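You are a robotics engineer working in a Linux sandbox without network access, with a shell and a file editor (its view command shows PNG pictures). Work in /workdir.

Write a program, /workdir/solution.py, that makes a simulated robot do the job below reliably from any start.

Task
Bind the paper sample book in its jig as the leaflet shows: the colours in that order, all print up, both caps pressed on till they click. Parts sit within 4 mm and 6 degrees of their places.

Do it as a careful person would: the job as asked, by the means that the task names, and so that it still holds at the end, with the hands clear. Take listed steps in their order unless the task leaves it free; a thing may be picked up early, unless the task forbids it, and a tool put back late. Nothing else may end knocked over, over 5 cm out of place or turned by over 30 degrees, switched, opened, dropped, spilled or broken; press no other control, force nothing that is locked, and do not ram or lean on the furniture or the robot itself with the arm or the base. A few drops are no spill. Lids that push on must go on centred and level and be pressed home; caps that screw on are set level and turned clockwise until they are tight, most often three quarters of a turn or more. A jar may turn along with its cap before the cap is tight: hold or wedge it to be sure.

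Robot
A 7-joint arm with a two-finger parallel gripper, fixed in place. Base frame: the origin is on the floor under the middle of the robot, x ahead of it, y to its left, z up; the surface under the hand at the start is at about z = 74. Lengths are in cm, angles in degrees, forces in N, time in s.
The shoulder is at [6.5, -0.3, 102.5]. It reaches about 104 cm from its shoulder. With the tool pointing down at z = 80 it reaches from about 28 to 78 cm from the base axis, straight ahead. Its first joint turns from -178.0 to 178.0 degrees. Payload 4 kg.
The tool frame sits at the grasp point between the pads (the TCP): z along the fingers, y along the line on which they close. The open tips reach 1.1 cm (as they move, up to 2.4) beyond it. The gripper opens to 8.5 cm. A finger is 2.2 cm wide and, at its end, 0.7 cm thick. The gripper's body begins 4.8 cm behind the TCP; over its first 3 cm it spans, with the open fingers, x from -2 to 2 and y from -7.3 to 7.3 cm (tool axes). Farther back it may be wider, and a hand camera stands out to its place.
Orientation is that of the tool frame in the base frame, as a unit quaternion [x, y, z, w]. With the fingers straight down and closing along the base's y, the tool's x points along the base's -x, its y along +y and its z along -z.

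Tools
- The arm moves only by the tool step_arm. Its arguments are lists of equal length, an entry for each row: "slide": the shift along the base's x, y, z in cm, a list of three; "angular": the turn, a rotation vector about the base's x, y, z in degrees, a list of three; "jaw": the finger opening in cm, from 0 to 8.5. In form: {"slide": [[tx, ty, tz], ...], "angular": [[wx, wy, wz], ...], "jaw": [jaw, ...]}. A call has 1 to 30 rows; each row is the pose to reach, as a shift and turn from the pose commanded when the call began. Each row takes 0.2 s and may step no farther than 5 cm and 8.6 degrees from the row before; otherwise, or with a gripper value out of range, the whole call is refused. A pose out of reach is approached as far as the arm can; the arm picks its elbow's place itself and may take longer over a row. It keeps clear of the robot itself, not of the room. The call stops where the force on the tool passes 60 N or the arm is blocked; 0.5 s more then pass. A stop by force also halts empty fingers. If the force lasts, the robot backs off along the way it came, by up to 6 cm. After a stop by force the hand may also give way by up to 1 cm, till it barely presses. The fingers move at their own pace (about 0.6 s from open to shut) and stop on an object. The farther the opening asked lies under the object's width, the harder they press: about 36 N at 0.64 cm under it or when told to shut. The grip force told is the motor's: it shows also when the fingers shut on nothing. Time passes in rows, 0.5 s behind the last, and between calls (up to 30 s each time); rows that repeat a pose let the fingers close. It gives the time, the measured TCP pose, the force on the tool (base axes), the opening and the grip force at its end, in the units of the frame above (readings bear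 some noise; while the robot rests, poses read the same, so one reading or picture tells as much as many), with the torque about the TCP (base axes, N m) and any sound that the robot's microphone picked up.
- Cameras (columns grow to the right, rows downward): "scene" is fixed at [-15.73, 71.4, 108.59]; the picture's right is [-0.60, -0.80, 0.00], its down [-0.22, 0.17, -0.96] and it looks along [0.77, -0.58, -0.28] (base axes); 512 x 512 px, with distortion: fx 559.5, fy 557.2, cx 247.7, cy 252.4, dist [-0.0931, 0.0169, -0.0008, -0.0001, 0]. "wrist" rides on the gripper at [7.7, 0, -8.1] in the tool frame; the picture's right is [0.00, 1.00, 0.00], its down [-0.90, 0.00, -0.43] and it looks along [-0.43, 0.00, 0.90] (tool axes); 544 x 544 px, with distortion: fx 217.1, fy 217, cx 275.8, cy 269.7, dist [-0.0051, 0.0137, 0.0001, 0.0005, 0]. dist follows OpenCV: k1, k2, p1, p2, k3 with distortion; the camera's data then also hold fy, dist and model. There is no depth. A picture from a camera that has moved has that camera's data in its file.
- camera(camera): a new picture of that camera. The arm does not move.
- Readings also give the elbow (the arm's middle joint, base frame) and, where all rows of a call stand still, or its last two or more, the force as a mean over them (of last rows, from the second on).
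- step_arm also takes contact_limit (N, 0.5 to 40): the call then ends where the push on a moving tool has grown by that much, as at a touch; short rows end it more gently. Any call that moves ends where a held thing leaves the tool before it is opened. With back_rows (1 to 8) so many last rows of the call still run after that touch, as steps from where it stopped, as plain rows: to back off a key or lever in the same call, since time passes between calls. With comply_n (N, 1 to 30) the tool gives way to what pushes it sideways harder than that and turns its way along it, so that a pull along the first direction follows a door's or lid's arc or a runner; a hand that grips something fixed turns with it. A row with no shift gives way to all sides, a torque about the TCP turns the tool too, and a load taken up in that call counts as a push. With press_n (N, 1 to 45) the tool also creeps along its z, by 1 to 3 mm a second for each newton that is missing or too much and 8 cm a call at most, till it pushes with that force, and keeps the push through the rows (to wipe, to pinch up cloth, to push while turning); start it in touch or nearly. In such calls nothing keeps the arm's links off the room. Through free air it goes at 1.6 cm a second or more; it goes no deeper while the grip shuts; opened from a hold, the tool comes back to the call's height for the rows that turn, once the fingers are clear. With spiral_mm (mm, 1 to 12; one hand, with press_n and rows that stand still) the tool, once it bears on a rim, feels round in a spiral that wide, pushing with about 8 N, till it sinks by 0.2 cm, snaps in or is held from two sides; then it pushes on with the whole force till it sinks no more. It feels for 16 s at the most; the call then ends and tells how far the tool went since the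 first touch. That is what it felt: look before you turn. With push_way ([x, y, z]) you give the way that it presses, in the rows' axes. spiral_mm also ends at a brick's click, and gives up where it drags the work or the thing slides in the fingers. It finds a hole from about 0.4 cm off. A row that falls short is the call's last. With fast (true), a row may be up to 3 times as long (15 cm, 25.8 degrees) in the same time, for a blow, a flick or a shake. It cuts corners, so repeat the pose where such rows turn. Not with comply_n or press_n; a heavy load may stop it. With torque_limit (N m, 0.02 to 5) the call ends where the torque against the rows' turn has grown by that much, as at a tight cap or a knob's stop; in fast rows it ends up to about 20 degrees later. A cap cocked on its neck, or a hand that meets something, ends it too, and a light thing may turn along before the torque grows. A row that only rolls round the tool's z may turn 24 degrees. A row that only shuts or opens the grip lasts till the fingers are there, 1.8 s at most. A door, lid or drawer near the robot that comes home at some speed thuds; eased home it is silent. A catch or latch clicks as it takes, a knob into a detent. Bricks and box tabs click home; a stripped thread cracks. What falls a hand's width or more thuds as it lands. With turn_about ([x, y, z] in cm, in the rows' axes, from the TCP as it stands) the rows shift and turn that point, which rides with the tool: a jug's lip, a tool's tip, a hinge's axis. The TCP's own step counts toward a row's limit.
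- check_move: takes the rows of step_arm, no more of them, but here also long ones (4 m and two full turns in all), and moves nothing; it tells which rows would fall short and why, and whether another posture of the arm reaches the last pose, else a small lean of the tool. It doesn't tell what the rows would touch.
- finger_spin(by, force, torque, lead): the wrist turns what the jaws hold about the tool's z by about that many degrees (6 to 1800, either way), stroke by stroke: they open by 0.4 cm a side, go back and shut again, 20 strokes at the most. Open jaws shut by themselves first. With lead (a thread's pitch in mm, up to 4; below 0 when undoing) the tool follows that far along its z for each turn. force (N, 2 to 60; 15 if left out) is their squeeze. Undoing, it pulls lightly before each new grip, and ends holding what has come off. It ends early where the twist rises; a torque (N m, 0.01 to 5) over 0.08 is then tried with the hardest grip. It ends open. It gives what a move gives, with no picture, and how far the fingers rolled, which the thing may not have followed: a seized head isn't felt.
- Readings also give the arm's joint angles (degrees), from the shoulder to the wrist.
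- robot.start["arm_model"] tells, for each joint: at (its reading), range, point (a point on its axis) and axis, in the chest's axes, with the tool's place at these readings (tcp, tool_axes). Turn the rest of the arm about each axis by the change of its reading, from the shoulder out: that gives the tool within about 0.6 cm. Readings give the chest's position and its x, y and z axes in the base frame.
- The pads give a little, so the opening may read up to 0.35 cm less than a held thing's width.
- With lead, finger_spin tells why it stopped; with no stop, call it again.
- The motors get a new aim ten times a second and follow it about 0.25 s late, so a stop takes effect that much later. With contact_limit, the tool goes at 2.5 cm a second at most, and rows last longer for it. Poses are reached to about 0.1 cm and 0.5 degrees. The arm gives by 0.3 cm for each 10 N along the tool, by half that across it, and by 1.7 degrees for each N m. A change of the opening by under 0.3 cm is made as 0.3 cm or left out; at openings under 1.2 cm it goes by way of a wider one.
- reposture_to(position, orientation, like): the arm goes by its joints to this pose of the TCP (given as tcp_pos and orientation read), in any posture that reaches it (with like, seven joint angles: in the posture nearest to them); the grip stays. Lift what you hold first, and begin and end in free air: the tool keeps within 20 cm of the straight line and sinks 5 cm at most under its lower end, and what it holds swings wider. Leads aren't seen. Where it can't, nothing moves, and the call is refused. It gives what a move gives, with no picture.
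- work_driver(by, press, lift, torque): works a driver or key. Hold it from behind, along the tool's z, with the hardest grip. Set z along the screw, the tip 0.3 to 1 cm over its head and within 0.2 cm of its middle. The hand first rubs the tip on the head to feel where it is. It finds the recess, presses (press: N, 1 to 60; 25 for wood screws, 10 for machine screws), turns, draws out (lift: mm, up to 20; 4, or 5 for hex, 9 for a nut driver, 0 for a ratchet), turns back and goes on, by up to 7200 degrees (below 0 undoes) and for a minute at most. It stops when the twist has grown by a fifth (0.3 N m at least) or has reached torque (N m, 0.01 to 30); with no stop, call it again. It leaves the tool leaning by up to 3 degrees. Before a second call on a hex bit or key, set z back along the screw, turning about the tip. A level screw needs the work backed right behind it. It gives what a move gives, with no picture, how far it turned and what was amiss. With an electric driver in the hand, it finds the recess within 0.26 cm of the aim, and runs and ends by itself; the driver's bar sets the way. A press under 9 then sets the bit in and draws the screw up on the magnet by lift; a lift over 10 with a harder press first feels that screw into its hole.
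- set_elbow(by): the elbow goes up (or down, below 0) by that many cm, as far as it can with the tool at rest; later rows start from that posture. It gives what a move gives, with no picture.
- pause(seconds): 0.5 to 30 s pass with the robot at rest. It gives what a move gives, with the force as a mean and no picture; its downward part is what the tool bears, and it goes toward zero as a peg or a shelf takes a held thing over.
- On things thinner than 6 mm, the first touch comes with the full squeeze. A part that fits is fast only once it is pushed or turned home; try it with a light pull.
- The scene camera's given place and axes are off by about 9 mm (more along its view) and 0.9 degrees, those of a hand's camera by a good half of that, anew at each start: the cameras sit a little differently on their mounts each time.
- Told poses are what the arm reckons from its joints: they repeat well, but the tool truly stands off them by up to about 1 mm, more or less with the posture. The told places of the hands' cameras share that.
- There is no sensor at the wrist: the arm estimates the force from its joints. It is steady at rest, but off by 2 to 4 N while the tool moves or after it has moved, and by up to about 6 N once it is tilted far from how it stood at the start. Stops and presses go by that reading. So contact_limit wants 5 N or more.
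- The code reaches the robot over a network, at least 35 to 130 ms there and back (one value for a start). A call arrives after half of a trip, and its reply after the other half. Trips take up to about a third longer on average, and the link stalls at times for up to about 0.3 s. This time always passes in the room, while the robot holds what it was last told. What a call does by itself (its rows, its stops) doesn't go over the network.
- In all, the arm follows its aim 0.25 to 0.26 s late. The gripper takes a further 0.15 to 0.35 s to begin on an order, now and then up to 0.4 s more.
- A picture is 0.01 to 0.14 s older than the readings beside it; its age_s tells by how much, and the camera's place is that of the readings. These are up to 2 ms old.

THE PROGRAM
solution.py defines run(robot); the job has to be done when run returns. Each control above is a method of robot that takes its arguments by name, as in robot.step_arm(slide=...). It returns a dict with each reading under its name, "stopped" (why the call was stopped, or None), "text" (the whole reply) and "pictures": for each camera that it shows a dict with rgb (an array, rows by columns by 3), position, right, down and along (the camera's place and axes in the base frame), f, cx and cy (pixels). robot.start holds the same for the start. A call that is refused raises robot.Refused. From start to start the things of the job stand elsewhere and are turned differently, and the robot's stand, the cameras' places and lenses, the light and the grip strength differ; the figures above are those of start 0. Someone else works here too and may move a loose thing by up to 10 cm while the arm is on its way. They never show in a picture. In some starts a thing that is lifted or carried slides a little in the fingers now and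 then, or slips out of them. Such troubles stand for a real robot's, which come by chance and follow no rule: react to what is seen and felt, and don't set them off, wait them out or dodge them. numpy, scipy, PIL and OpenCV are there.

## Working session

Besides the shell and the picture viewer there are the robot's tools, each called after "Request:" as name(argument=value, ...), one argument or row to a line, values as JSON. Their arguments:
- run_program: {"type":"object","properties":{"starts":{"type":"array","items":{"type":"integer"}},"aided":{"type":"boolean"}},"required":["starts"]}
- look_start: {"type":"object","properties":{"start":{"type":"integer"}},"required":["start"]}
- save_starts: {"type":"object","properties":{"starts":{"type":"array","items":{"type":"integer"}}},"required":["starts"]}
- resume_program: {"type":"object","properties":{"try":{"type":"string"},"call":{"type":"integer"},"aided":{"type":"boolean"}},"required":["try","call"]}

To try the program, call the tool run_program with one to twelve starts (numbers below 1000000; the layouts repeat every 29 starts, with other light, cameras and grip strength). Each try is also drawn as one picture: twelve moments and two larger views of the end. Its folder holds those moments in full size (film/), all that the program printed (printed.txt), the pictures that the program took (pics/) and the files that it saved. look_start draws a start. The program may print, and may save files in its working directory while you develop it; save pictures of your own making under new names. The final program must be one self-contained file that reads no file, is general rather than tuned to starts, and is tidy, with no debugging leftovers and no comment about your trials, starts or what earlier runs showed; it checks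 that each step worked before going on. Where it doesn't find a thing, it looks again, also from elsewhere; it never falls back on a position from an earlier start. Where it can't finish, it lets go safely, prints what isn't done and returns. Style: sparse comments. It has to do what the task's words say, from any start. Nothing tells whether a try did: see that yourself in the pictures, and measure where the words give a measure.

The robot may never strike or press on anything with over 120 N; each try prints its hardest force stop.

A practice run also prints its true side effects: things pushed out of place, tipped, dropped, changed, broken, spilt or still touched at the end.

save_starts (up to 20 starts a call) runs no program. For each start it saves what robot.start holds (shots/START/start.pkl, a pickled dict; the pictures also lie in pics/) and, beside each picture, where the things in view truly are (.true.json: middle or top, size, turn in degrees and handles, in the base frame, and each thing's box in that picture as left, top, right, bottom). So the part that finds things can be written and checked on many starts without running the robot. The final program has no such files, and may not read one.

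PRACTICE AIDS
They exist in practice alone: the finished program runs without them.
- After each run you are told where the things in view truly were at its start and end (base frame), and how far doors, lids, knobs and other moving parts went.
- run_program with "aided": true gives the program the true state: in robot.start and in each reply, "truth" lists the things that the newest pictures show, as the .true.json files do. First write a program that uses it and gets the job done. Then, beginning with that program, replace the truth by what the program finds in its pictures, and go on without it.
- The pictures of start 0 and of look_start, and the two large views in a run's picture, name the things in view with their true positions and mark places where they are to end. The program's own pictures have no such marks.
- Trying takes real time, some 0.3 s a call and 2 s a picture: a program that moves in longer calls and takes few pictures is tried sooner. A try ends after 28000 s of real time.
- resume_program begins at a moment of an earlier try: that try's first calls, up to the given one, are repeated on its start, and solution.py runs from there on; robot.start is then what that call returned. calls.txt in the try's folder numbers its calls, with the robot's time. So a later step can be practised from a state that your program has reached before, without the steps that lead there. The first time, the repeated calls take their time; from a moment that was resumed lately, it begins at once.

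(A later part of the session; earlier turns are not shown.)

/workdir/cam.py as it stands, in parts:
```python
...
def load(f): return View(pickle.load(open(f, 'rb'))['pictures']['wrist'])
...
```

View /tmp/m.png

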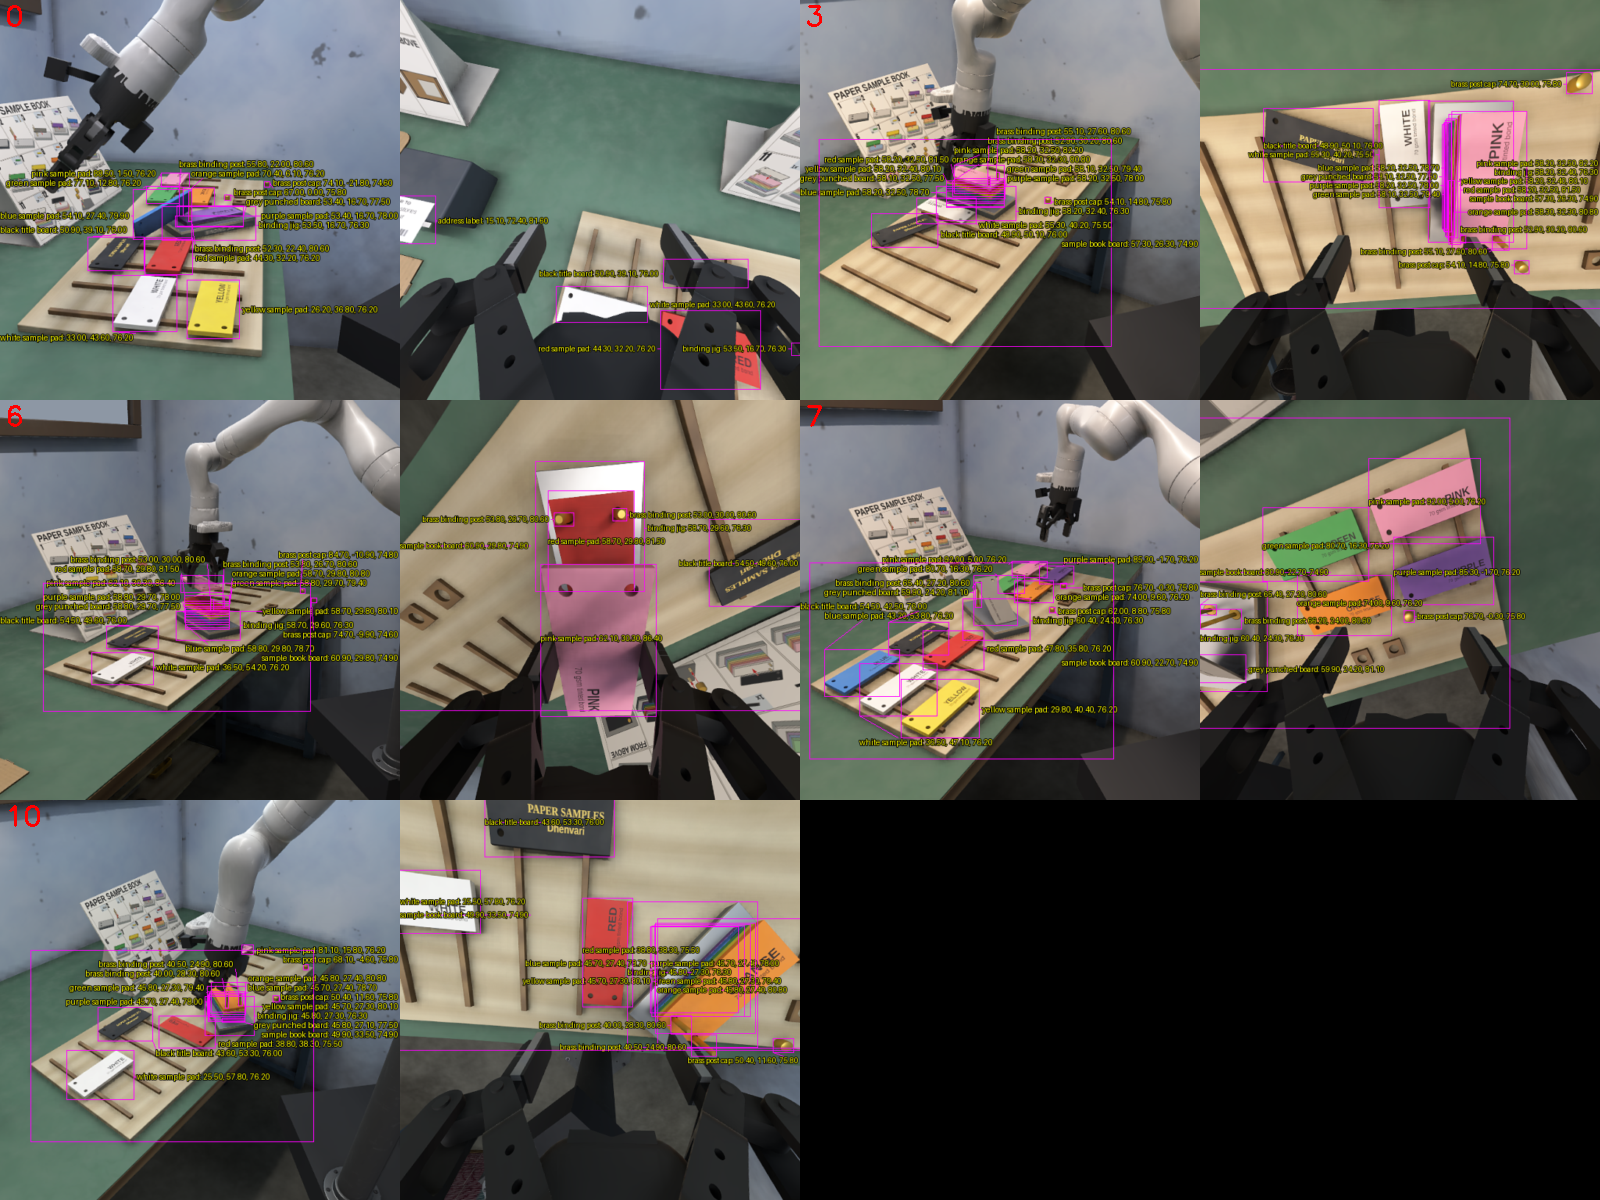

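```bash
cd /workdir && for s in 0 7; do echo == $s; awk '/INJECTED/{n++} n>='$([ $s = 0 ] && echo 3 || echo 1) runs/049_start$s/log.txt | grep -E "INJECTED|hang|shown|leaf share|verified|blue:|grey:|snap" | awk '/snap/{printf "s%s ", $3; next}{print}' | head -16 | cut -c1-260; done; echo == 6; awk '/INJECTED red/{f=1} f' runs/049_start6/log.txt | grep -E "INJECTED|jig|leaf share|verified|red:|pink:|=== |STOP|stopped" | cut -c1-200 | head -70; cat src/z_run.py
```

```text
== 0
INJECTED blue [ 8.5 99. ] [-0.78  6.   10.36]
blue: dropped on purpose
s115 s116 s117 hang blue [0.52 0.41 0.43 0.44 0.37 0.42 0.45 0.44 0.44 0.43 0.49 0.44 0.44 0.45 0.37 0.43 0.53 0.45 0.41 0.39 0.43 0.44 0.44 0.43 0.43 0.42 0.43 0.47] [ 0.01 -0.09 -0.04] [ 0.81 -1.62 -0.54]
  shown 6 72
s118 s119 s120 leaf share blue 0.5 [54.21 30.35 77.96] [ 0.55 -0.03  0.83]
s121 verified 0.45 ('blue', np.float64(0.2836008319898887))
s122 s123 s124 s125 s126 s127 s128 s129 s130 s131 s132 s133 s134 s135 s136 blue: it is not to be found
s137 s138 s139 hang blue [0.55 0.42 0.55 0.46 0.5  0.4  0.47 0.42 0.37 0.36 0.44 0.44 0.44 0.38 0.41 0.43 0.52 0.42 0.39 0.43 0.46 0.43 0.4  0.46 0.44 0.38 0.42 0.43] [ 0.01 -0.09 -0.01] [ 3.82 -0.92 -0.71]
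  shown 6 72
s140 s141 s142 leaf share blue 0.48 [53.62 30.35 77.39] [0.65 0.06 0.75]
s143 s144 s145 s146 s147 s148 s149 s150 s151 s152 s153 s154 s155 s156 s157 blue: it is not to be found
s158 s159 s160 hang blue [0.52 0.43 0.47 0.42 0.48 0.4  0.43 0.4  0.4  0.41 0.42 0.41 0.4  0.38 0.38 0.4  0.45 0.37 0.38 0.39 0.4  0.41 0.4  0.44 0.42 0.42 0.37 0.42] [ 0.02 -0.05 -0.06] [ 3.19 -1.02 -0.65]
  shown 6 72
s161 s162 s163 leaf share blue 0.52 [54.05 30.33 78.01] [ 0.54 -0.04  0.84]
s164 verified 0.36 ('blue', np.float64(0.2759749445054576))
s165 s166 s167 s168 s169 s170 s171 s172 s173 s174 s175 s176 s177 s178 s179 blue: it is not to be found
== 7
INJECTED grey [0.3 1.4] [0.02 0.03 8.41]
grey: dropped on purpose
s53 s54 s55 hang grey [0.22 0.2  0.21 0.25 0.26 0.24 0.24 0.23 0.21 0.22 0.2  0.17 0.29 0.2  0.33 0.18 0.18 0.28 0.19 0.26 0.21 0.17 0.21 0.26 0.2  0.29 0.27 0.26 0.32 0.37 0.34] [ 0.01 -0.01  6.66] [  3.29 -17.26  -1.28]
  shown 72 72
s56 s57 s58 leaf share grey 0.73 [41.61 28.66 75.69] [ 0.   -0.24  0.97]
s59 verified 0.36 ('grey', np.float64(0.17280306118411204))
s60 s61 s62 s63 s64 s65 s66 s67 s68 s69 s70 s71 s72 s73 s74 grey: it is not to be found
s75 s76 s77 hang grey [0.2  0.19 0.21 0.23 0.22 0.25 0.25 0.24 0.32 0.3  0.22 0.19 0.31 0.17 0.32 0.16 0.19 0.31 0.2  0.27 0.21 0.19 0.2  0.27 0.23 0.3  0.27 0.26 0.33 0.36 0.34] [ 0.02 -0.01  6.66] [  3.54 -17.78  -1.14]
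  shown 72 72
s78 s79 s80 leaf share grey 0.74 [41.65 28.67 75.7 ] [ 0.01 -0.25  0.97]
s81 verified 0.4 ('grey', np.float64(0.17553135880153767))
s82 s83 s84 s85 s86 s87 s88 s89 s90 s91 s92 s93 s94 s95 s96 s97 s98 s99 leaf share grey 0.62 [84.9   4.44 77.75] [0.28 0.31 0.91]
s100 verified 0.49 ('grey', np.float64(0.2896379352934082))
grey: it is not to be found
s101 s102 s103 hang grey [0.22 0.21 0.21 0.25 0.25 0.26 0.25 0.25 0.25 0.25 0.22 0.17 0.31 0.19 0.33 0.17 0.16 0.26 0.19 0.27 0.22 0.2  0.23 0.28 0.19 0.29 0.29 0.27 0.32 0.35 0.33] [-0.   -0.01  6.67] [  3.59 -17.67  -0.86]
  shown 72 72
== 6
INJECTED red [ 5.9 99. ] [-2.16  4.98 10.3 ]
red: dropped on purpose
jig share [-0.02  0.   -0.  ] [0.87 0.87]
=== begin red 571
leaf share red 0.91 [57.2  37.34 75.86] [0.01 0.02 1.  ]
verified 0.99 ('red', np.float64(0.1430091374305181))
[593] step {'contact_limit': 8} 942.7 [55.76, 38.1, 78.27] yaw 30.1 tilt 0.1 F [2.9, -1.5, 1.6] M [0.15, 0.51, 0.03] w 0.0 29.2 q-38,66 stopped in row 3: the force on the tool changed by as much as wa
[597] step {'contact_limit': 8} 947.9 [54.03, 39.06, 78.27] yaw 30.1 tilt 0.1 F [0.4, -1.6, 0.5] M [0.17, 0.19, 0.08] w 0.0 27.0 q-38,65 stopped in row 4: the force on the tool changed by as much as w
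leaf share red 0.97 [56.73 38.   75.85] [0.01 0.01 1.  ]
verified 1.0 ('red', np.float64(0.13597543944501372))
[613] step {'contact_limit': 10} 978.8 [56.81, 38.02, 78.27] yaw 30.0 tilt -0.1 F [0.3, 0.0, 1.1] M [-0.1, 0.18, 0.01] w 0.0 31.8 q-37,67 stopped in row 9: the force on the tool changed by as much as 
[617] step {'contact_limit': 8} 984.0 [55.34, 38.96, 78.26] yaw 30.0 tilt -0.1 F [1.4, -0.4, 2.6] M [-0.08, 0.35, -0.04] w 0.0 31.0 q-36,66 stopped in row 5: the force on the tool changed by as much a
[621] step {'contact_limit': 8} 989.1 [53.69, 39.84, 78.27] yaw 30.0 tilt -0.1 F [1.1, -0.9, 1.8] M [0.01, 0.3, 0.03] w 0.0 31.1 q-36,65 stopped in row 4: the force on the tool changed by as much as w
leaf share red 0.97 [56.71 38.09 75.87] [0.01 0.01 1.  ]
verified 1.0 ('red', np.float64(0.1492368323280261))
[637] step {'contact_limit': 10} 1021.0 [56.78, 38.08, 78.27] yaw 29.9 tilt -0.1 F [1.4, -0.1, -0.1] M [-0.04, 0.21, 0.06] w 0.0 26.8 q-34,67 stopped in row 9: the force on the tool changed by as much
[641] step {'contact_limit': 8} 1026.2 [55.26, 38.97, 78.27] yaw 29.9 tilt -0.1 F [3.0, -0.7, -0.7] M [-0.06, 0.51, 0.1] w 0.0 27.0 q-34,65 stopped in row 5: the force on the tool changed by as much a
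[645] step {'contact_limit': 8} 1031.3 [53.74, 39.89, 78.27] yaw 29.9 tilt -0.1 F [0.9, 0.3, 0.0] M [-0.22, 0.28, 0.01] w 0.0 28.5 q-34,64 stopped in row 5: the force on the tool changed by as much as
leaf share red 0.93 [56.54 38.93 75.85] [0.01 0.02 1.  ]
verified 0.99 ('red', np.float64(0.14148051954527163))
red: there is no way to grip it
jig share [-0.03  0.01 -0.  ] [0.9 0.9]
=== begin red 664
leaf share red 0.97 [56.57 38.93 75.82] [0.01 0.01 1.  ]
verified 1.0 ('red', np.float64(0.1584030167153349))
jig [ 0.05 -0.   -0.  ] [0.5 0.5]
=== done red
=== begin pink 710
INJECTED pink [ 8.3 99. ] [ 4.3   7.12 13.05]
pink: dropped on purpose
jig share [0.01 0.   0.  ] [0.95 0.94]
=== begin pink 733
leaf share pink 0.99 [67.06 39.   76.98] [0.11 0.39 0.91]
verified 0.99 ('pink', np.float64(0.058950208986857044))
[753] step {'contact_limit': 8} 1196.3 [64.93, 37.99, 78.27] yaw 30.0 tilt 0.2 F [3.5, 1.1, 2.5] M [-0.1, 0.57, 0.04] w 0.0 30.9 q-44,81 stopped in row 4: the force on the tool changed by as much as w
[757] step {'contact_limit': 8} 1201.9 [63.9, 38.19, 78.31] yaw 31.6 tilt -0.1 F [6.0, 0.6, 2.4] M [-0.05, 0.59, 0.22] w 0.0 31.6 q-43,80 stopped in row 7: the force on the tool changed by as much as 
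leaf share pink 0.97 [65.06 39.47 75.91] [ 0.   -0.04  1.  ]
verified 0.99 ('pink', np.float64(0.045090872561257364))
[786] step {'contact_limit': 6} 1245.4 [45.46, 44.94, 78.19] yaw -47.7 tilt 30.8 F [1.6, -0.5, 1.1] M [0.02, 0.36, 0.03] w 5.64 37.6 q-41,75 stopped in row 8: the force on the tool changed by as much 
jig [0.1  0.06 0.  ] [0.14 0.17]
[809] step {'contact_limit': 6} 1277.8 [59.64, 30.06, 85.75] yaw -168.7 tilt -0.1 F [1.4, -0.3, 0.6] M [-0.11, 0.22, 0.1] w 5.59 37.7 q-10,67 stopped in row 7: the force on the tool changed by as much
jig [ 0.07 -0.06 -0.  ] [0.21 0.17]
jig [ 0.05  0.05 -0.  ] [0.19 0.17]
pink: the posts are not where they were
jig share [ 0.31 -0.09 -0.  ] [0.3  0.55]
=== begin pink 839
leaf share pink 1.0 [47.67 42.71 76.58] [0.01 0.   1.  ]
verified 1.0 ('pink', np.float64(0.07140416547301726))
jig [0.19 0.13 0.  ] [0.21 0.43]
jig [0.03 0.06 0.  ] [0.48 0.48]
jig [ 0.01 -0.06 -0.  ] [0.28 0.29]
pink: the posts are not where they were
jig share [ 0.04 -0.12 -0.  ] [0.57 0.59]
=== begin pink 900
leaf share pink 1.0 [47.72 42.68 76.61] [0. 0. 1.]
verified 1.0 ('pink', np.float64(0.06912318113968352))
jig [-0.12  0.1  -0.  ] [0.41 0.42]
[934] step {'contact_limit': 6} 1453.9 [59.68, 30.18, 85.95] yaw -167.8 tilt -1.4 F [1.6, -1.2, -0.8] M [0.13, 0.27, 0.06] w 5.59 38.8 q5,65 stopped in row 8: the force on the tool changed by as much 
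jig [ 0.03 -0.01 -0.  ] [0.46 0.48]
jig [0.16 0.04 0.  ] [0.3  0.45]
pink: the posts are not where they were
[954] step {'contact_limit': 6} 1478.5 [47.79, 42.71, 77.55] yaw 135.2 tilt -6.9 F [2.8, 0.6, 1.6] M [-0.18, 0.44, -0.03] w 5.59 38.1 q-1,55 stopped in row 11: the force on the tool changed by as much
jig share [-0.08 -0.13 -0.  ] [0.53 0.56]
=== begin pink 964
leaf share pink 1.0 [47.88 42.59 76.61] [0.01 0.   1.  ]
verified 0.98 ('pink', np.float64(0.07297774109677296))
jig [-0.2   0.06 -0.  ] [0.38 0.47]
[996] step {'contact_limit': 6} 1542.8 [59.81, 30.2, 85.71] yaw -167.9 tilt -0.2 F [1.8, 0.5, 0.2] M [-0.18, 0.36, 0.01] w 5.59 38.3 q7,67 stopped in row 7: the force on the tool changed by as much as
jig [ 0.11  0.03 -0.  ] [0.25 0.46]
[1004] step {'contact_limit': 6} 1550.1 [59.66, 30.27, 85.89] yaw -167.5 tilt -3.5 F [3.4, -1.8, 0.5] M [0.16, 0.61, 0.02] w 5.59 37.7 q8,61 stopped in row 8: the force on the tool changed by as much 


def run(robot):
    binder = Binder(robot)
    try:
        binder.bind()
    except Exception as error:
        with suppress(Exception):
            binder.clear_hand()
        undone = ', '.join(part.name for part in binder.bench.parts if not part.fitted) or 'squaring the book'
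        say(f'Gave up: {error}. Not done: {undone}.')
    else:
        say('The book is bound.')
```

```bash
cd /workdir && grep -n "^def \|^class " src/b_view.py src/c_brass.py; sed -n '/^def find_leaf(/,/^def calibrate/p' src/b_view.py | head -150
```

```text
src/b_view.py:2:def hidden(eye, points, boxes):
src/b_view.py:13:class View:
src/b_view.py:95:def fit(views, outline, start, sigma, spans, channel=None, bloom=1e-3):
src/b_view.py:130:def circle(centre, R, radius, count=24):
src/b_view.py:136:def join(parts):
src/b_view.py:140:def plate_outline(plate, pose, view, holes=True):
src/b_view.py:158:def fit_pose(views, outline, pose, sigma, spans, frame=None, **options):
src/b_view.py:171:def fit_plate(views, plate, pose, sigma, spans, holes=True, **options):
src/b_view.py:175:def find_rectangles(view, plate, plane, radius):
src/b_view.py:201:def on_plate(pose, xs, ys):
src/b_view.py:205:def hole_contrast(view, plate, pose):
src/b_view.py:218:def name_leaf(view, pose):
src/b_view.py:238:def tint_of(view, pose):
src/b_view.py:242:def border_tints(view, pose):
src/b_view.py:249:def tint_distance(tint, known):
src/b_view.py:256:def print_offset(view, pose):
src/b_view.py:264:def print_contrast(view, pose):
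src/b_view.py:271:def reversed_pose(pose):
src/b_view.py:275:def oriented(views, name, pose):
src/b_view.py:283:def in_sight(view, plate, pose):
src/b_view.py:291:def find_leaves(view, centre, radius, rough=False):
src/b_view.py:310:def shows_leaf(view, name, pose):
src/b_view.py:315:def find_leaf(views, name, planes, radius):
src/b_view.py:330:def find_jig(view, centre, radius):
src/c_brass.py:2:def frame_along(axis):
src/c_brass.py:7:def flanks(base, axis, radius, spots, view):
src/c_brass.py:21:def rim(centre, R, facing, radius, view):
src/c_brass.py:30:def silhouette(points, centre, view, count=40):
src/c_brass.py:42:def turned_outline(profile, pose, view):
src/c_brass.py:47:def cap_outline(pose, view):
src/c_brass.py:52:def stub_outline(pose, view):
src/c_brass.py:59:def by_hue(view, span):
src/c_brass.py:63:def by_hue_first(view, span):
src/c_brass.py:68:def stands_out(view, p):
src/c_brass.py:76:def bore_contrast(view, centre, R):
src/c_brass.py:82:def find_tip(view, expected, radius):
src/c_brass.py:96:def shaft_outline(pose, view):
src/c_brass.py:100:def post_outline(pose, view, sunk=False):
src/c_brass.py:119:def brass_spots(views, centre, radius, heights):
src/c_brass.py:143:def shaft_from(views, head):
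src/c_brass.py:154:def has_shaft(views, pose):
def find_leaf(views, name, planes, radius):
    """The pose near one of the planes that fits the named leaf best in all views, and its outline's share."""
    fits = [(None, 0.0)]
    for view, plane in product(views, planes):
        if angle_between(view.p - plane[0], plane[1][:, 2]) > 55:
            continue
        for pose in find_rectangles(view, PAD, plane, radius)[:int(radius ** 2 / 15)]:
            if shows_leaf(view, name, pose):
                pose, share = fit_plate(views, plate_of(name), pose, (1, 1, 1.5, 10, 10, 5), (8, 5, 3, 1.5),
                                        holes=False)
                fits.append((pose, share * shows_leaf(view, name, pose)))
                break
    return best_of(fits)


def find_jig(view, centre, radius):
    """The empty jig's pose, if it shows around centre (at its top)."""
    for pose in find_rectangles(view, JIG, level(centre), radius):
        top = view.sample(view.project(on_plate(pose, np.linspace(-7.5, 3.5, 8), np.linspace(-3, 3, 5))))
        steely = (np.ptp(top, axis=1) < 0.25 * top.max(1)) & (top[:, 2] > 0.86 * top[:, 0]) & (top.max(1) > 70)
        if steely.mean() < 0.85 or not in_sight(view, JIG, pose):
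            continue
        pose, share = fit_plate([view], JIG, pose, LEVEL, (4, 2), holes=False)
        pose = max((pose, reversed_pose(pose)), key=lambda way: hole_contrast(view, JIG, way))
        if share > 0.45 and hole_contrast(view, JIG, pose) > 0.25:
            return fit_plate([view], JIG, pose, LEVEL, (2, 1.5))[0]
    return None
```

```bash
cd /workdir && sed -n 1,330p src/b_view.py; sed -n 82,95p src/c_brass.py
```

```text
def hidden(eye, points, boxes):
    """Whether one of the boxes stands between the eye and each of the points."""
    behind = np.zeros(points.shape[:-1], bool)
    for plate, (p, R) in boxes:
        start, rays = (eye - p) @ R, (points - eye) @ R + 1e-9
        low = (0.15 - np.array([plate.length / 2, plate.width / 2, plate.height]) - start) / rays
        high = (np.array([plate.length / 2, plate.width / 2, 0]) - 0.15 - start) / rays
        behind |= np.minimum(low, high).max(-1).clip(0) < np.maximum(low, high).min(-1).clip(None, 1)
    return behind


class View:
    """A hand camera picture.

    lens holds the camera's corrections: shift, turn, focal length, centre. blinds are boxes that hide things.
    """

    def __init__(self, picture, lens, gains, tool, opening, blinds):
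        self.picture, self.tool, self.opening, self.blinds = picture, tool, opening, blinds
        axes = np.array([picture['right'], picture['down'], picture['along']], float).T
        self.told = np.array(picture['position'], float), squared(axes)
        self.dist = np.array(picture.get('dist', np.zeros(5)), float)
        self.correct(lens)
        self.balance(gains)

    def balance(self, gains):
        self.rgb = np.minimum(self.picture['rgb'] * gains, 255).astype(np.float32)
        self.brass = 600 * (self.rgb[..., :2].min(-1) - self.rgb[..., 2]) / (self.rgb.sum(-1) + 30)

    def correct(self, lens):
        pic = self.picture
        self.p = self.told[0] + self.told[1] @ lens[:3]
        self.R = self.told[1] @ turn(lens[3:6])
        self.f = np.array([pic['f'], pic.get('fy', pic['f'])]) + lens[6]
        self.c = np.array([pic['cx'], pic['cy']]) - 0.5 + lens[7:9]
        self.hand_uv = self.project(self.tool[0] + self.tool[1] @ [1.1, 0, tip_reach(self.opening)])

    def project(self, points):
        local = (np.asarray(points, float) - self.p) @ self.R
        depth = np.maximum(local[..., 2], 1e-3)
        x, y = np.clip(local[..., 0] / depth, -3, 3), np.clip(local[..., 1] / depth, -3, 3)
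        k1, k2, p1, p2, k3 = self.dist
        r2 = x * x + y * y
        radial = 1 + r2 * (k1 + r2 * (k2 + r2 * k3))
        return self.c + self.f * np.stack([x * radial + 2 * p1 * x * y + p2 * (r2 + 2 * x * x),
                                           y * radial + 2 * p2 * x * y + p1 * (r2 + 2 * y * y)], -1)

    def clear(self, uv):
        """Whether pixels lie in the picture and are not hidden by the gripper."""
        inside = np.all((uv > 4) & (uv < np.array(self.rgb.shape[1::-1]) - 5), -1)
        across, below = np.abs(uv[..., 0] - self.hand_uv[0]), uv[..., 1] - self.hand_uv[1]
        inner = 8.1 * self.opening - 1
        outer = 9.3 * self.opening + 34 + 0.8 * np.maximum(below, 0)
        return inside & ((below < -2) | ((across < inner) & (below < 105)) | ((across > outer) & (below < 45)))

    def hides(self, points):
        return hidden(self.p, points, self.blinds)

    def sample(self, uv, image=None):
        flat = uv.reshape(-1, uv.shape[-2], 2).astype(np.float32)
        image = self.rgb if image is None else image
        values = cv2.remap(image, flat, None, cv2.INTER_LINEAR, borderMode=cv2.BORDER_REPLICATE)
        return values.reshape(uv.shape[:-1] + image.shape[2:])

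    def colour(self, points):
        """The median colour at those of the points that can be seen."""
        uv = self.project(points)
        seen = self.clear(uv)
        return np.median(self.sample(uv[seen]), 0) if seen.any() else np.full(3, np.nan)

    def chart(self, plane, radius, scale, image=None):
        """The x-y plane of a pose as seen from straight over it: places, colours, visibility."""
        steps = np.arange(-int(radius * scale), int(radius * scale) + 1) / scale
        places = plane[0] + np.stack(np.meshgrid(steps, steps), -1) @ plane[1][:, :2].T
        uv = self.project(places)
        return places, self.sample(uv, image), self.clear(uv) & ~self.hides(places)

    def edges(self, uv, normal, span, image):
        """The offset of the best edge along each normal, and how strong it is."""
        steps = np.arange(-span - 1.5, span + 1.6, 0.25)
        profile = self.sample(uv[:, None] + steps[:, None] * normal[:, None], image)
        slope = 4 * gaussian_filter1d(profile, 2.4, axis=1, order=1, mode='nearest')
        strength = np.linalg.norm(slope, axis=-1) if slope.ndim == 3 else np.maximum(-slope, 0)
        left, mid, right = strength[:, :-2], strength[:, 1:-1], strength[:, 2:]
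        steps = steps[1:-1]
        peaks = (mid >= left) & (mid > right) & (np.abs(steps) <= span)
        best = np.argmax(peaks * mid * np.exp(-0.7 * (steps / span) ** 2), 1)
        rows = np.arange(len(uv))
        a, b, c = left[rows, best], mid[rows, best], right[rows, best]
        offset = steps[best] + 0.125 * (c - a) / np.maximum(2 * b - a - c, 1e-6)
        return offset, b * peaks[rows, best]


def fit(views, outline, start, sigma, spans, channel=None, bloom=1e-3):
    """Fits a model to edges. outline(x, view) gives points, tangents, outward ways and weights.

    bloom is by how many pixels the whole outline may look too wide or too narrow.
    Returns the parameters and the share of the visible outline that lies on an edge.
    """
    start, sigma = np.array(start, float), np.array(sigma, float)
    x, share = start.copy(), 0.0
    nudges = np.diag(np.minimum(sigma, 1.0) * 0.01)
    for span in spans:
        rows, offsets, weights, total = [], [], [], 0.0
        for view in views:
            points, tangent, outward, weight = outline(x, view)
            uv = view.project(points)
            weight = weight * (view.clear(uv) & ~view.hides(points))
            total += np.minimum(2 * weight, 1).sum()
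            along = view.project(points + 0.01 * tangent) - uv
            normal = unit(along[:, ::-1] * [1, -1] + 1e-9)
            normal *= np.sign(np.sum(normal * (view.project(points + 0.01 * outward) - uv), 1))[:, None]
            offset, strength = view.edges(uv, normal, span, channel and channel(view, span))
            weight = weight * np.clip(strength / 4 - 0.5, 0, 1)
            moved = [view.project(outline(x + d, view)[0]) - uv for d in nudges]
            rows.append(np.sum(np.array(moved) * normal, -1).T / nudges.diagonal())
            offsets.append(np.where(weight > 0, offset, 0))
            weights.append(weight)
        J, offset, weight = np.vstack(rows), np.concatenate(offsets), np.concatenate(weights)
        J, prior, step = np.c_[J, np.ones(len(J))], np.r_[sigma, bloom] ** -2.0, np.zeros(len(x) + 1)
        for scale in np.geomspace(span, max(span / 6, 0.3), 5):
            w = weight / (1 + ((offset - J @ step) / scale) ** 2) ** 2 / scale ** 2
            step = np.linalg.solve(J.T * w @ J + np.diag(prior), J.T * w @ offset + np.r_[start - x, 0] * prior)
        x += step[:-1]
        share = np.sum(np.minimum(2 * weight, 1) * (np.abs(offset - J @ step) < 0.8)) / max(total, 20)
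    return x, share


def circle(centre, R, radius, count=24):
    angles = np.arange(count) * 2 * np.pi / count
    out = np.outer(np.cos(angles), R[:, 0]) + np.outer(np.sin(angles), R[:, 1])
    return centre + radius * out, np.cross(R[:, 2], out), out, np.ones(count)


def join(parts):
    return [np.concatenate(column) for column in zip(*parts)]


def plate_outline(plate, pose, view, holes=True):
    p, R = pose
    half = plate.length / 2, plate.width / 2
    parts = []
    for axis, sign in ((0, 1), (0, -1), (1, 1), (1, -1)):
        out, along = sign * R[:, axis], R[:, 1 - axis]
        steps = np.linspace(0.3 - half[1 - axis], half[1 - axis] - 0.3, 20 + 10 * axis)
        points = p + half[axis] * out + np.outer(steps, along)
        # A side face that shows as a sliver blurs the top's edge.
        sight = view.p - points
        sliver = view.f[0] * plate.height * (sight @ out) / np.sum(sight ** 2, 1)
        weight = np.where(sliver < 0.5, 1.0, np.where(sliver < 4, 0.05, 0.5))
        parts.append((points, np.tile(along, (len(steps), 1)), np.tile(out, (len(steps), 1)), weight))
    if holes:
        parts += [circle(p + R @ hole, R, plate.hole) for hole in HOLES]
    return join(parts)


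def fit_pose(views, outline, pose, sigma, spans, frame=None, **options):
    """Refines a pose; sigma bounds its shift and turn along the axes of frame, or along its own."""
    frame = frame or pose
    local = compose(inverse(frame), pose)

    def moved(x):
        return compose(compose(frame, (x[:3], turn(x[3:]))), local)

    x, share = fit(views, lambda x, view: outline(moved(x), view), np.zeros(6), sigma, spans, **options)
    p, R = moved(x)
    return (p, squared(R)), share


def fit_plate(views, plate, pose, sigma, spans, holes=True, **options):
    return fit_pose(views, lambda at, view: plate_outline(plate, at, view, holes), pose, sigma, spans, **options)


def find_rectangles(view, plate, plane, radius):
    """Poses in the plane at which all four sides of the plate's top lie on edges, the best first."""
    scale = 4
    places, colours, seen = view.chart(plane, radius, scale)
    smooth = cv2.GaussianBlur(np.log(colours + 25), (0, 0), 0.7)
    gx, gy = cv2.Sobel(smooth, -1, 1, 0) / 8, cv2.Sobel(smooth, -1, 0, 1) / 8
    diff, mixed = np.sum(gx * gx - gy * gy, -1) * seen, np.sum(2 * gx * gy, -1) * seen
    size = len(places)
    a, b = round(plate.length * scale / 2), round(plate.width * scale / 2)
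    best, best_yaw = np.zeros((size, size), np.float32), np.zeros((size, size))
    for yaw in range(0, 180, 3):
        M = cv2.getRotationMatrix2D(((size - 1) / 2,) * 2, yaw, 1)
        ends = cv2.warpAffine(diff * np.float32(np.cos(np.radians(2 * yaw)))
                              + mixed * np.float32(np.sin(np.radians(2 * yaw))), M, (size, size))
        sides = cv2.blur(cv2.dilate(np.clip(-ends, 0, 0.01) ** 0.5, np.ones((3, 1))), (2 * a - 1, 1))
        ends = cv2.blur(cv2.dilate(np.clip(ends, 0, 0.01) ** 0.5, np.ones((1, 3))), (1, 2 * b - 1))
        score = np.roll(sides, b, 0) * np.roll(sides, -b, 0) * np.roll(ends, a, 1) * np.roll(ends, -a, 1)
        score = 10 * score.clip(0) ** 0.25
        score = cv2.warpAffine(cv2.blur(score, (3, 3)), M, (size, size), flags=cv2.WARP_INVERSE_MAP | cv2.INTER_LINEAR)
        best_yaw[score > best] = yaw
        best = np.maximum(best, score)
    peaks = np.argwhere((best == cv2.dilate(best, np.ones((9, 9)))) & (best > 0.5))
    peaks = sorted(map(tuple, peaks), key=lambda ij: -best[ij])[:100]
    return [(places[ij], plane[1] @ turn([0, 0, best_yaw[ij]])) for ij in peaks]


def on_plate(pose, xs, ys):
    return pose[0] + np.array([[x, y, 0.0] for x in xs for y in ys]) @ pose[1].T


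def hole_contrast(view, plate, pose):
    """How much darker than their surroundings the plate's holes are, the fainter of the two."""
    centres = pose[0] + HOLES @ pose[1].T
    if not view.clear(view.project(centres)).all():
        return 0.0
    shifts = on_plate((np.zeros(3), pose[1]), np.linspace(-0.4, 0.4, 5), np.linspace(-0.3, 0.3, 5))
    centres = (centres[:, None] + shifts).reshape(-1, 1, 3)
    ring = circle(np.zeros(3), pose[1], 1.0, 10)[0]
    inner = view.sample(view.project(centres + 0.45 * plate.hole * ring)).sum(-1).mean(1)
    outer = np.percentile(view.sample(view.project(centres + (plate.hole + 0.4) * ring)).sum(-1), 20, axis=1)
    return (1 - inner / (outer + 1)).reshape(2, -1).min(0).max()


def name_leaf(view, pose):
    """The leaf that the colour within the rectangle fits best, and the misfit."""
    patches = np.log(1 + np.array([view.colour(on_plate(pose, np.linspace(x - 1.5, x + 1.5, 7), (y - 1, y, y + 1)))
                                   for x in (-4.6, 0, 4.6) for y in (-1.2, 1.2)]))
    if np.isnan(patches).any():
        return None, np.inf
    colour = np.median(patches, 0)
    around = view.sample(view.project(on_plate(pose, np.linspace(-12, 12, 25), np.linspace(-8, 8, 17))))
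    tint = np.log(around / WOOD + 1e-3)
    woody = np.ptp(tint, axis=1) < 0.16
    light = np.percentile(tint[woody, 2], 60) if woody.sum() > 20 else np.log(185)
    gains = np.linspace(-0.7, 0.5, 25)
    misfits = {}
    for name, ratio in LEAVES.items():
        expected = np.minimum(np.log(WOOD * ratio) + light + gains[:, None], np.log(255))
        misfits[name] = np.hypot(np.linalg.norm(colour - expected, axis=1), 0.5 * gains).min()
    name = min(misfits, key=misfits.get)
    return name, misfits[name] + np.median(np.abs(patches - colour).max(1))


def tint_of(view, pose):
    return np.log(1 + view.colour(on_plate(pose, np.linspace(-6, 4.5, 22), np.linspace(-2.4, 2.4, 9))))


def border_tints(view, pose):
    """The colours that show just inside a leaf's edges, where it has no print."""
    uv = view.project(np.vstack([on_plate(pose, np.linspace(-6, 4, 9), (-2.3, 2.3)),
                                 on_plate(pose, (-6.2, 6.2), (-0.6, 0, 0.6))]))
    return np.log(1 + view.sample(uv)[view.clear(uv)])


def tint_distance(tint, known):
    """The misfit of a tint to one that was seen in other light."""
    gains = np.linspace(-1.5, 1.5, 61)
    expected = np.minimum(known + gains[:, None], np.log(256))
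    return np.hypot(np.linalg.norm(tint - expected, axis=1), 0.25 * gains).min()


def print_offset(view, pose):
    """How far along the leaf the light print on it lies."""
    xs, ys = np.linspace(-6, 6, 49), np.linspace(-2, 2, 17)
    red = view.sample(view.project(on_plate(pose, xs, ys)))[:, 0].reshape(len(xs), len(ys))
    ink = np.maximum(red - 1.3 * np.median(red), 0).sum(1)
    return ink @ xs / (ink.sum() + 1e-6)


def print_contrast(view, pose):
    """How strongly fine marks stand out on the leaf."""
    uv = view.project(on_plate(pose, np.linspace(-6, 4, 51), np.linspace(-2, 2, 21))).reshape(51, 21, 2)
    shade = np.log(view.sample(uv).sum(-1) + 30)
    return np.percentile(np.abs(shade - cv2.medianBlur(shade, 5)) * view.clear(uv), 96)


def reversed_pose(pose):
    return pose[0], pose[1] @ turn([0, 0, 180])


def oriented(views, name, pose):
    """The leaf's pose with the holes at the right end, and how plainly that shows. The black board's print tells it."""
    def evidence(way):
        return sum(-print_offset(view, way) / 5 if name == 'black' else hole_contrast(view, PAD, way) for view in views)

    return best_of((way, evidence(way)) for way in (pose, reversed_pose(pose)))


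def in_sight(view, plate, pose):
    rim = on_plate(pose, np.linspace(-0.55, 0.55, 5) * plate.length, (-plate.width / 2, plate.width / 2))
    return view.clear(view.project(rim)).all()


LEVEL, ROUGH = (0.5, 0.5, 1e-3, 1e-2, 1e-2, 4), (1.5, 1.5, 1.5, 1.5, 1.5, 4)


def find_leaves(view, centre, radius, rough=False):
    """Maps the names of the leaves that lie flat around centre (at their undersides) to poses.

    With rough, their height is left open, as the camera's data may be off.
    """
    found, (sigma, spans) = {}, (ROUGH, (10, 6, 4, 2)) if rough else (LEVEL, (4, 2))
    for pose in find_rectangles(view, PAD, level(centre + 0.6 * UP), radius):
        name, misfit = name_leaf(view, pose)
        if name in found or misfit > 0.33 or not in_sight(view, PAD, pose):
            continue
        plate = plate_of(name)
        pose = at_height(pose[0], centre[2] + plate.height), pose[1]
        pose, share = fit_plate([view], plate, pose, sigma, spans, holes=False)
        pose, evidence = oriented([view], name, pose)
        if share > 0.45 and evidence > 0.12:
            found[name] = fit_plate([view], plate, pose, sigma, (2, 1.5))[0]
    return found


def shows_leaf(view, name, pose):
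    named, misfit = name_leaf(view, pose)
    return named == name and misfit < 0.45 and angle_between(view.p - pose[0], pose[1][:, 2]) < 70


def find_leaf(views, name, planes, radius):
    """The pose near one of the planes that fits the named leaf best in all views, and its outline's share."""
    fits = [(None, 0.0)]
    for view, plane in product(views, planes):
        if angle_between(view.p - plane[0], plane[1][:, 2]) > 55:
            continue
        for pose in find_rectangles(view, PAD, plane, radius)[:int(radius ** 2 / 15)]:
            if shows_leaf(view, name, pose):
                pose, share = fit_plate(views, plate_of(name), pose, (1, 1, 1.5, 10, 10, 5), (8, 5, 3, 1.5),
                                        holes=False)
                fits.append((pose, share * shows_leaf(view, name, pose)))
                break
    return best_of(fits)


def find_jig(view, centre, radius):
def find_tip(view, expected, radius):
    """Where a post's flat tip shows as a light disc in a darker ring, or None."""
    steps = np.linspace(-radius, radius, int(radius / 0.02) + 1)
    centres = on_plate((expected, np.eye(3)), steps, steps)
    ring, green = circle(np.zeros(3), np.eye(3), 1.0, 16)[0], np.ascontiguousarray(view.rgb[..., 1])
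    inner, outer = (np.log(view.sample(view.project(centres[:, None] + r * ring), green) + 20) for r in (0.13, 0.27))
    contrast = np.minimum(inner - outer, 0.2).mean(1) - inner.std(1)
    best = centres[np.argmax(contrast)]
    x, share = fit([view], lambda x, _: circle(best + [x[0], x[1], 0], np.eye(3), TIP_RADIUS + x[2]),
                   np.zeros(3), (0.05, 0.05, 0.02), (1.5, 1), lambda *_: green)
    print('  disc', best + [x[0], x[1], 0] - expected, round(x[2], 3), round(contrast.max(), 2), round(share, 2))
    return best + [x[0], x[1], 0] if contrast.max() > 0.04 and share > 0.6 else None
```

```bash
cd /workdir && cat sn.py | head -30; python3 - <<'E'
import pickle, cv2, numpy as np
rows=[]
for s,ns in ((0,(118,119,120)),(7,(56,57,58))):
    rows.append(np.hstack([pickle.load(open(f'runs/049_start{s}/snap_{n:03d}.pkl','rb'))['pictures']['wrist']['rgb'][:400,:,::-1] for n in ns]))
cv2.imwrite('/tmp/m.png',np.vstack(rows))
E
```

```text
import re,sys
# list snap numbers that precede lines starting with a key
run,key=sys.argv[1:3]; n=None; out=[]
for l in open(f'runs/{run}/log.txt'):
    m=re.match(r'\[\d+\] snap (\d+)',l)
    if m: n=int(m[1])
    elif l.startswith(key) and n not in out: out.append(n)
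print(*out)
```

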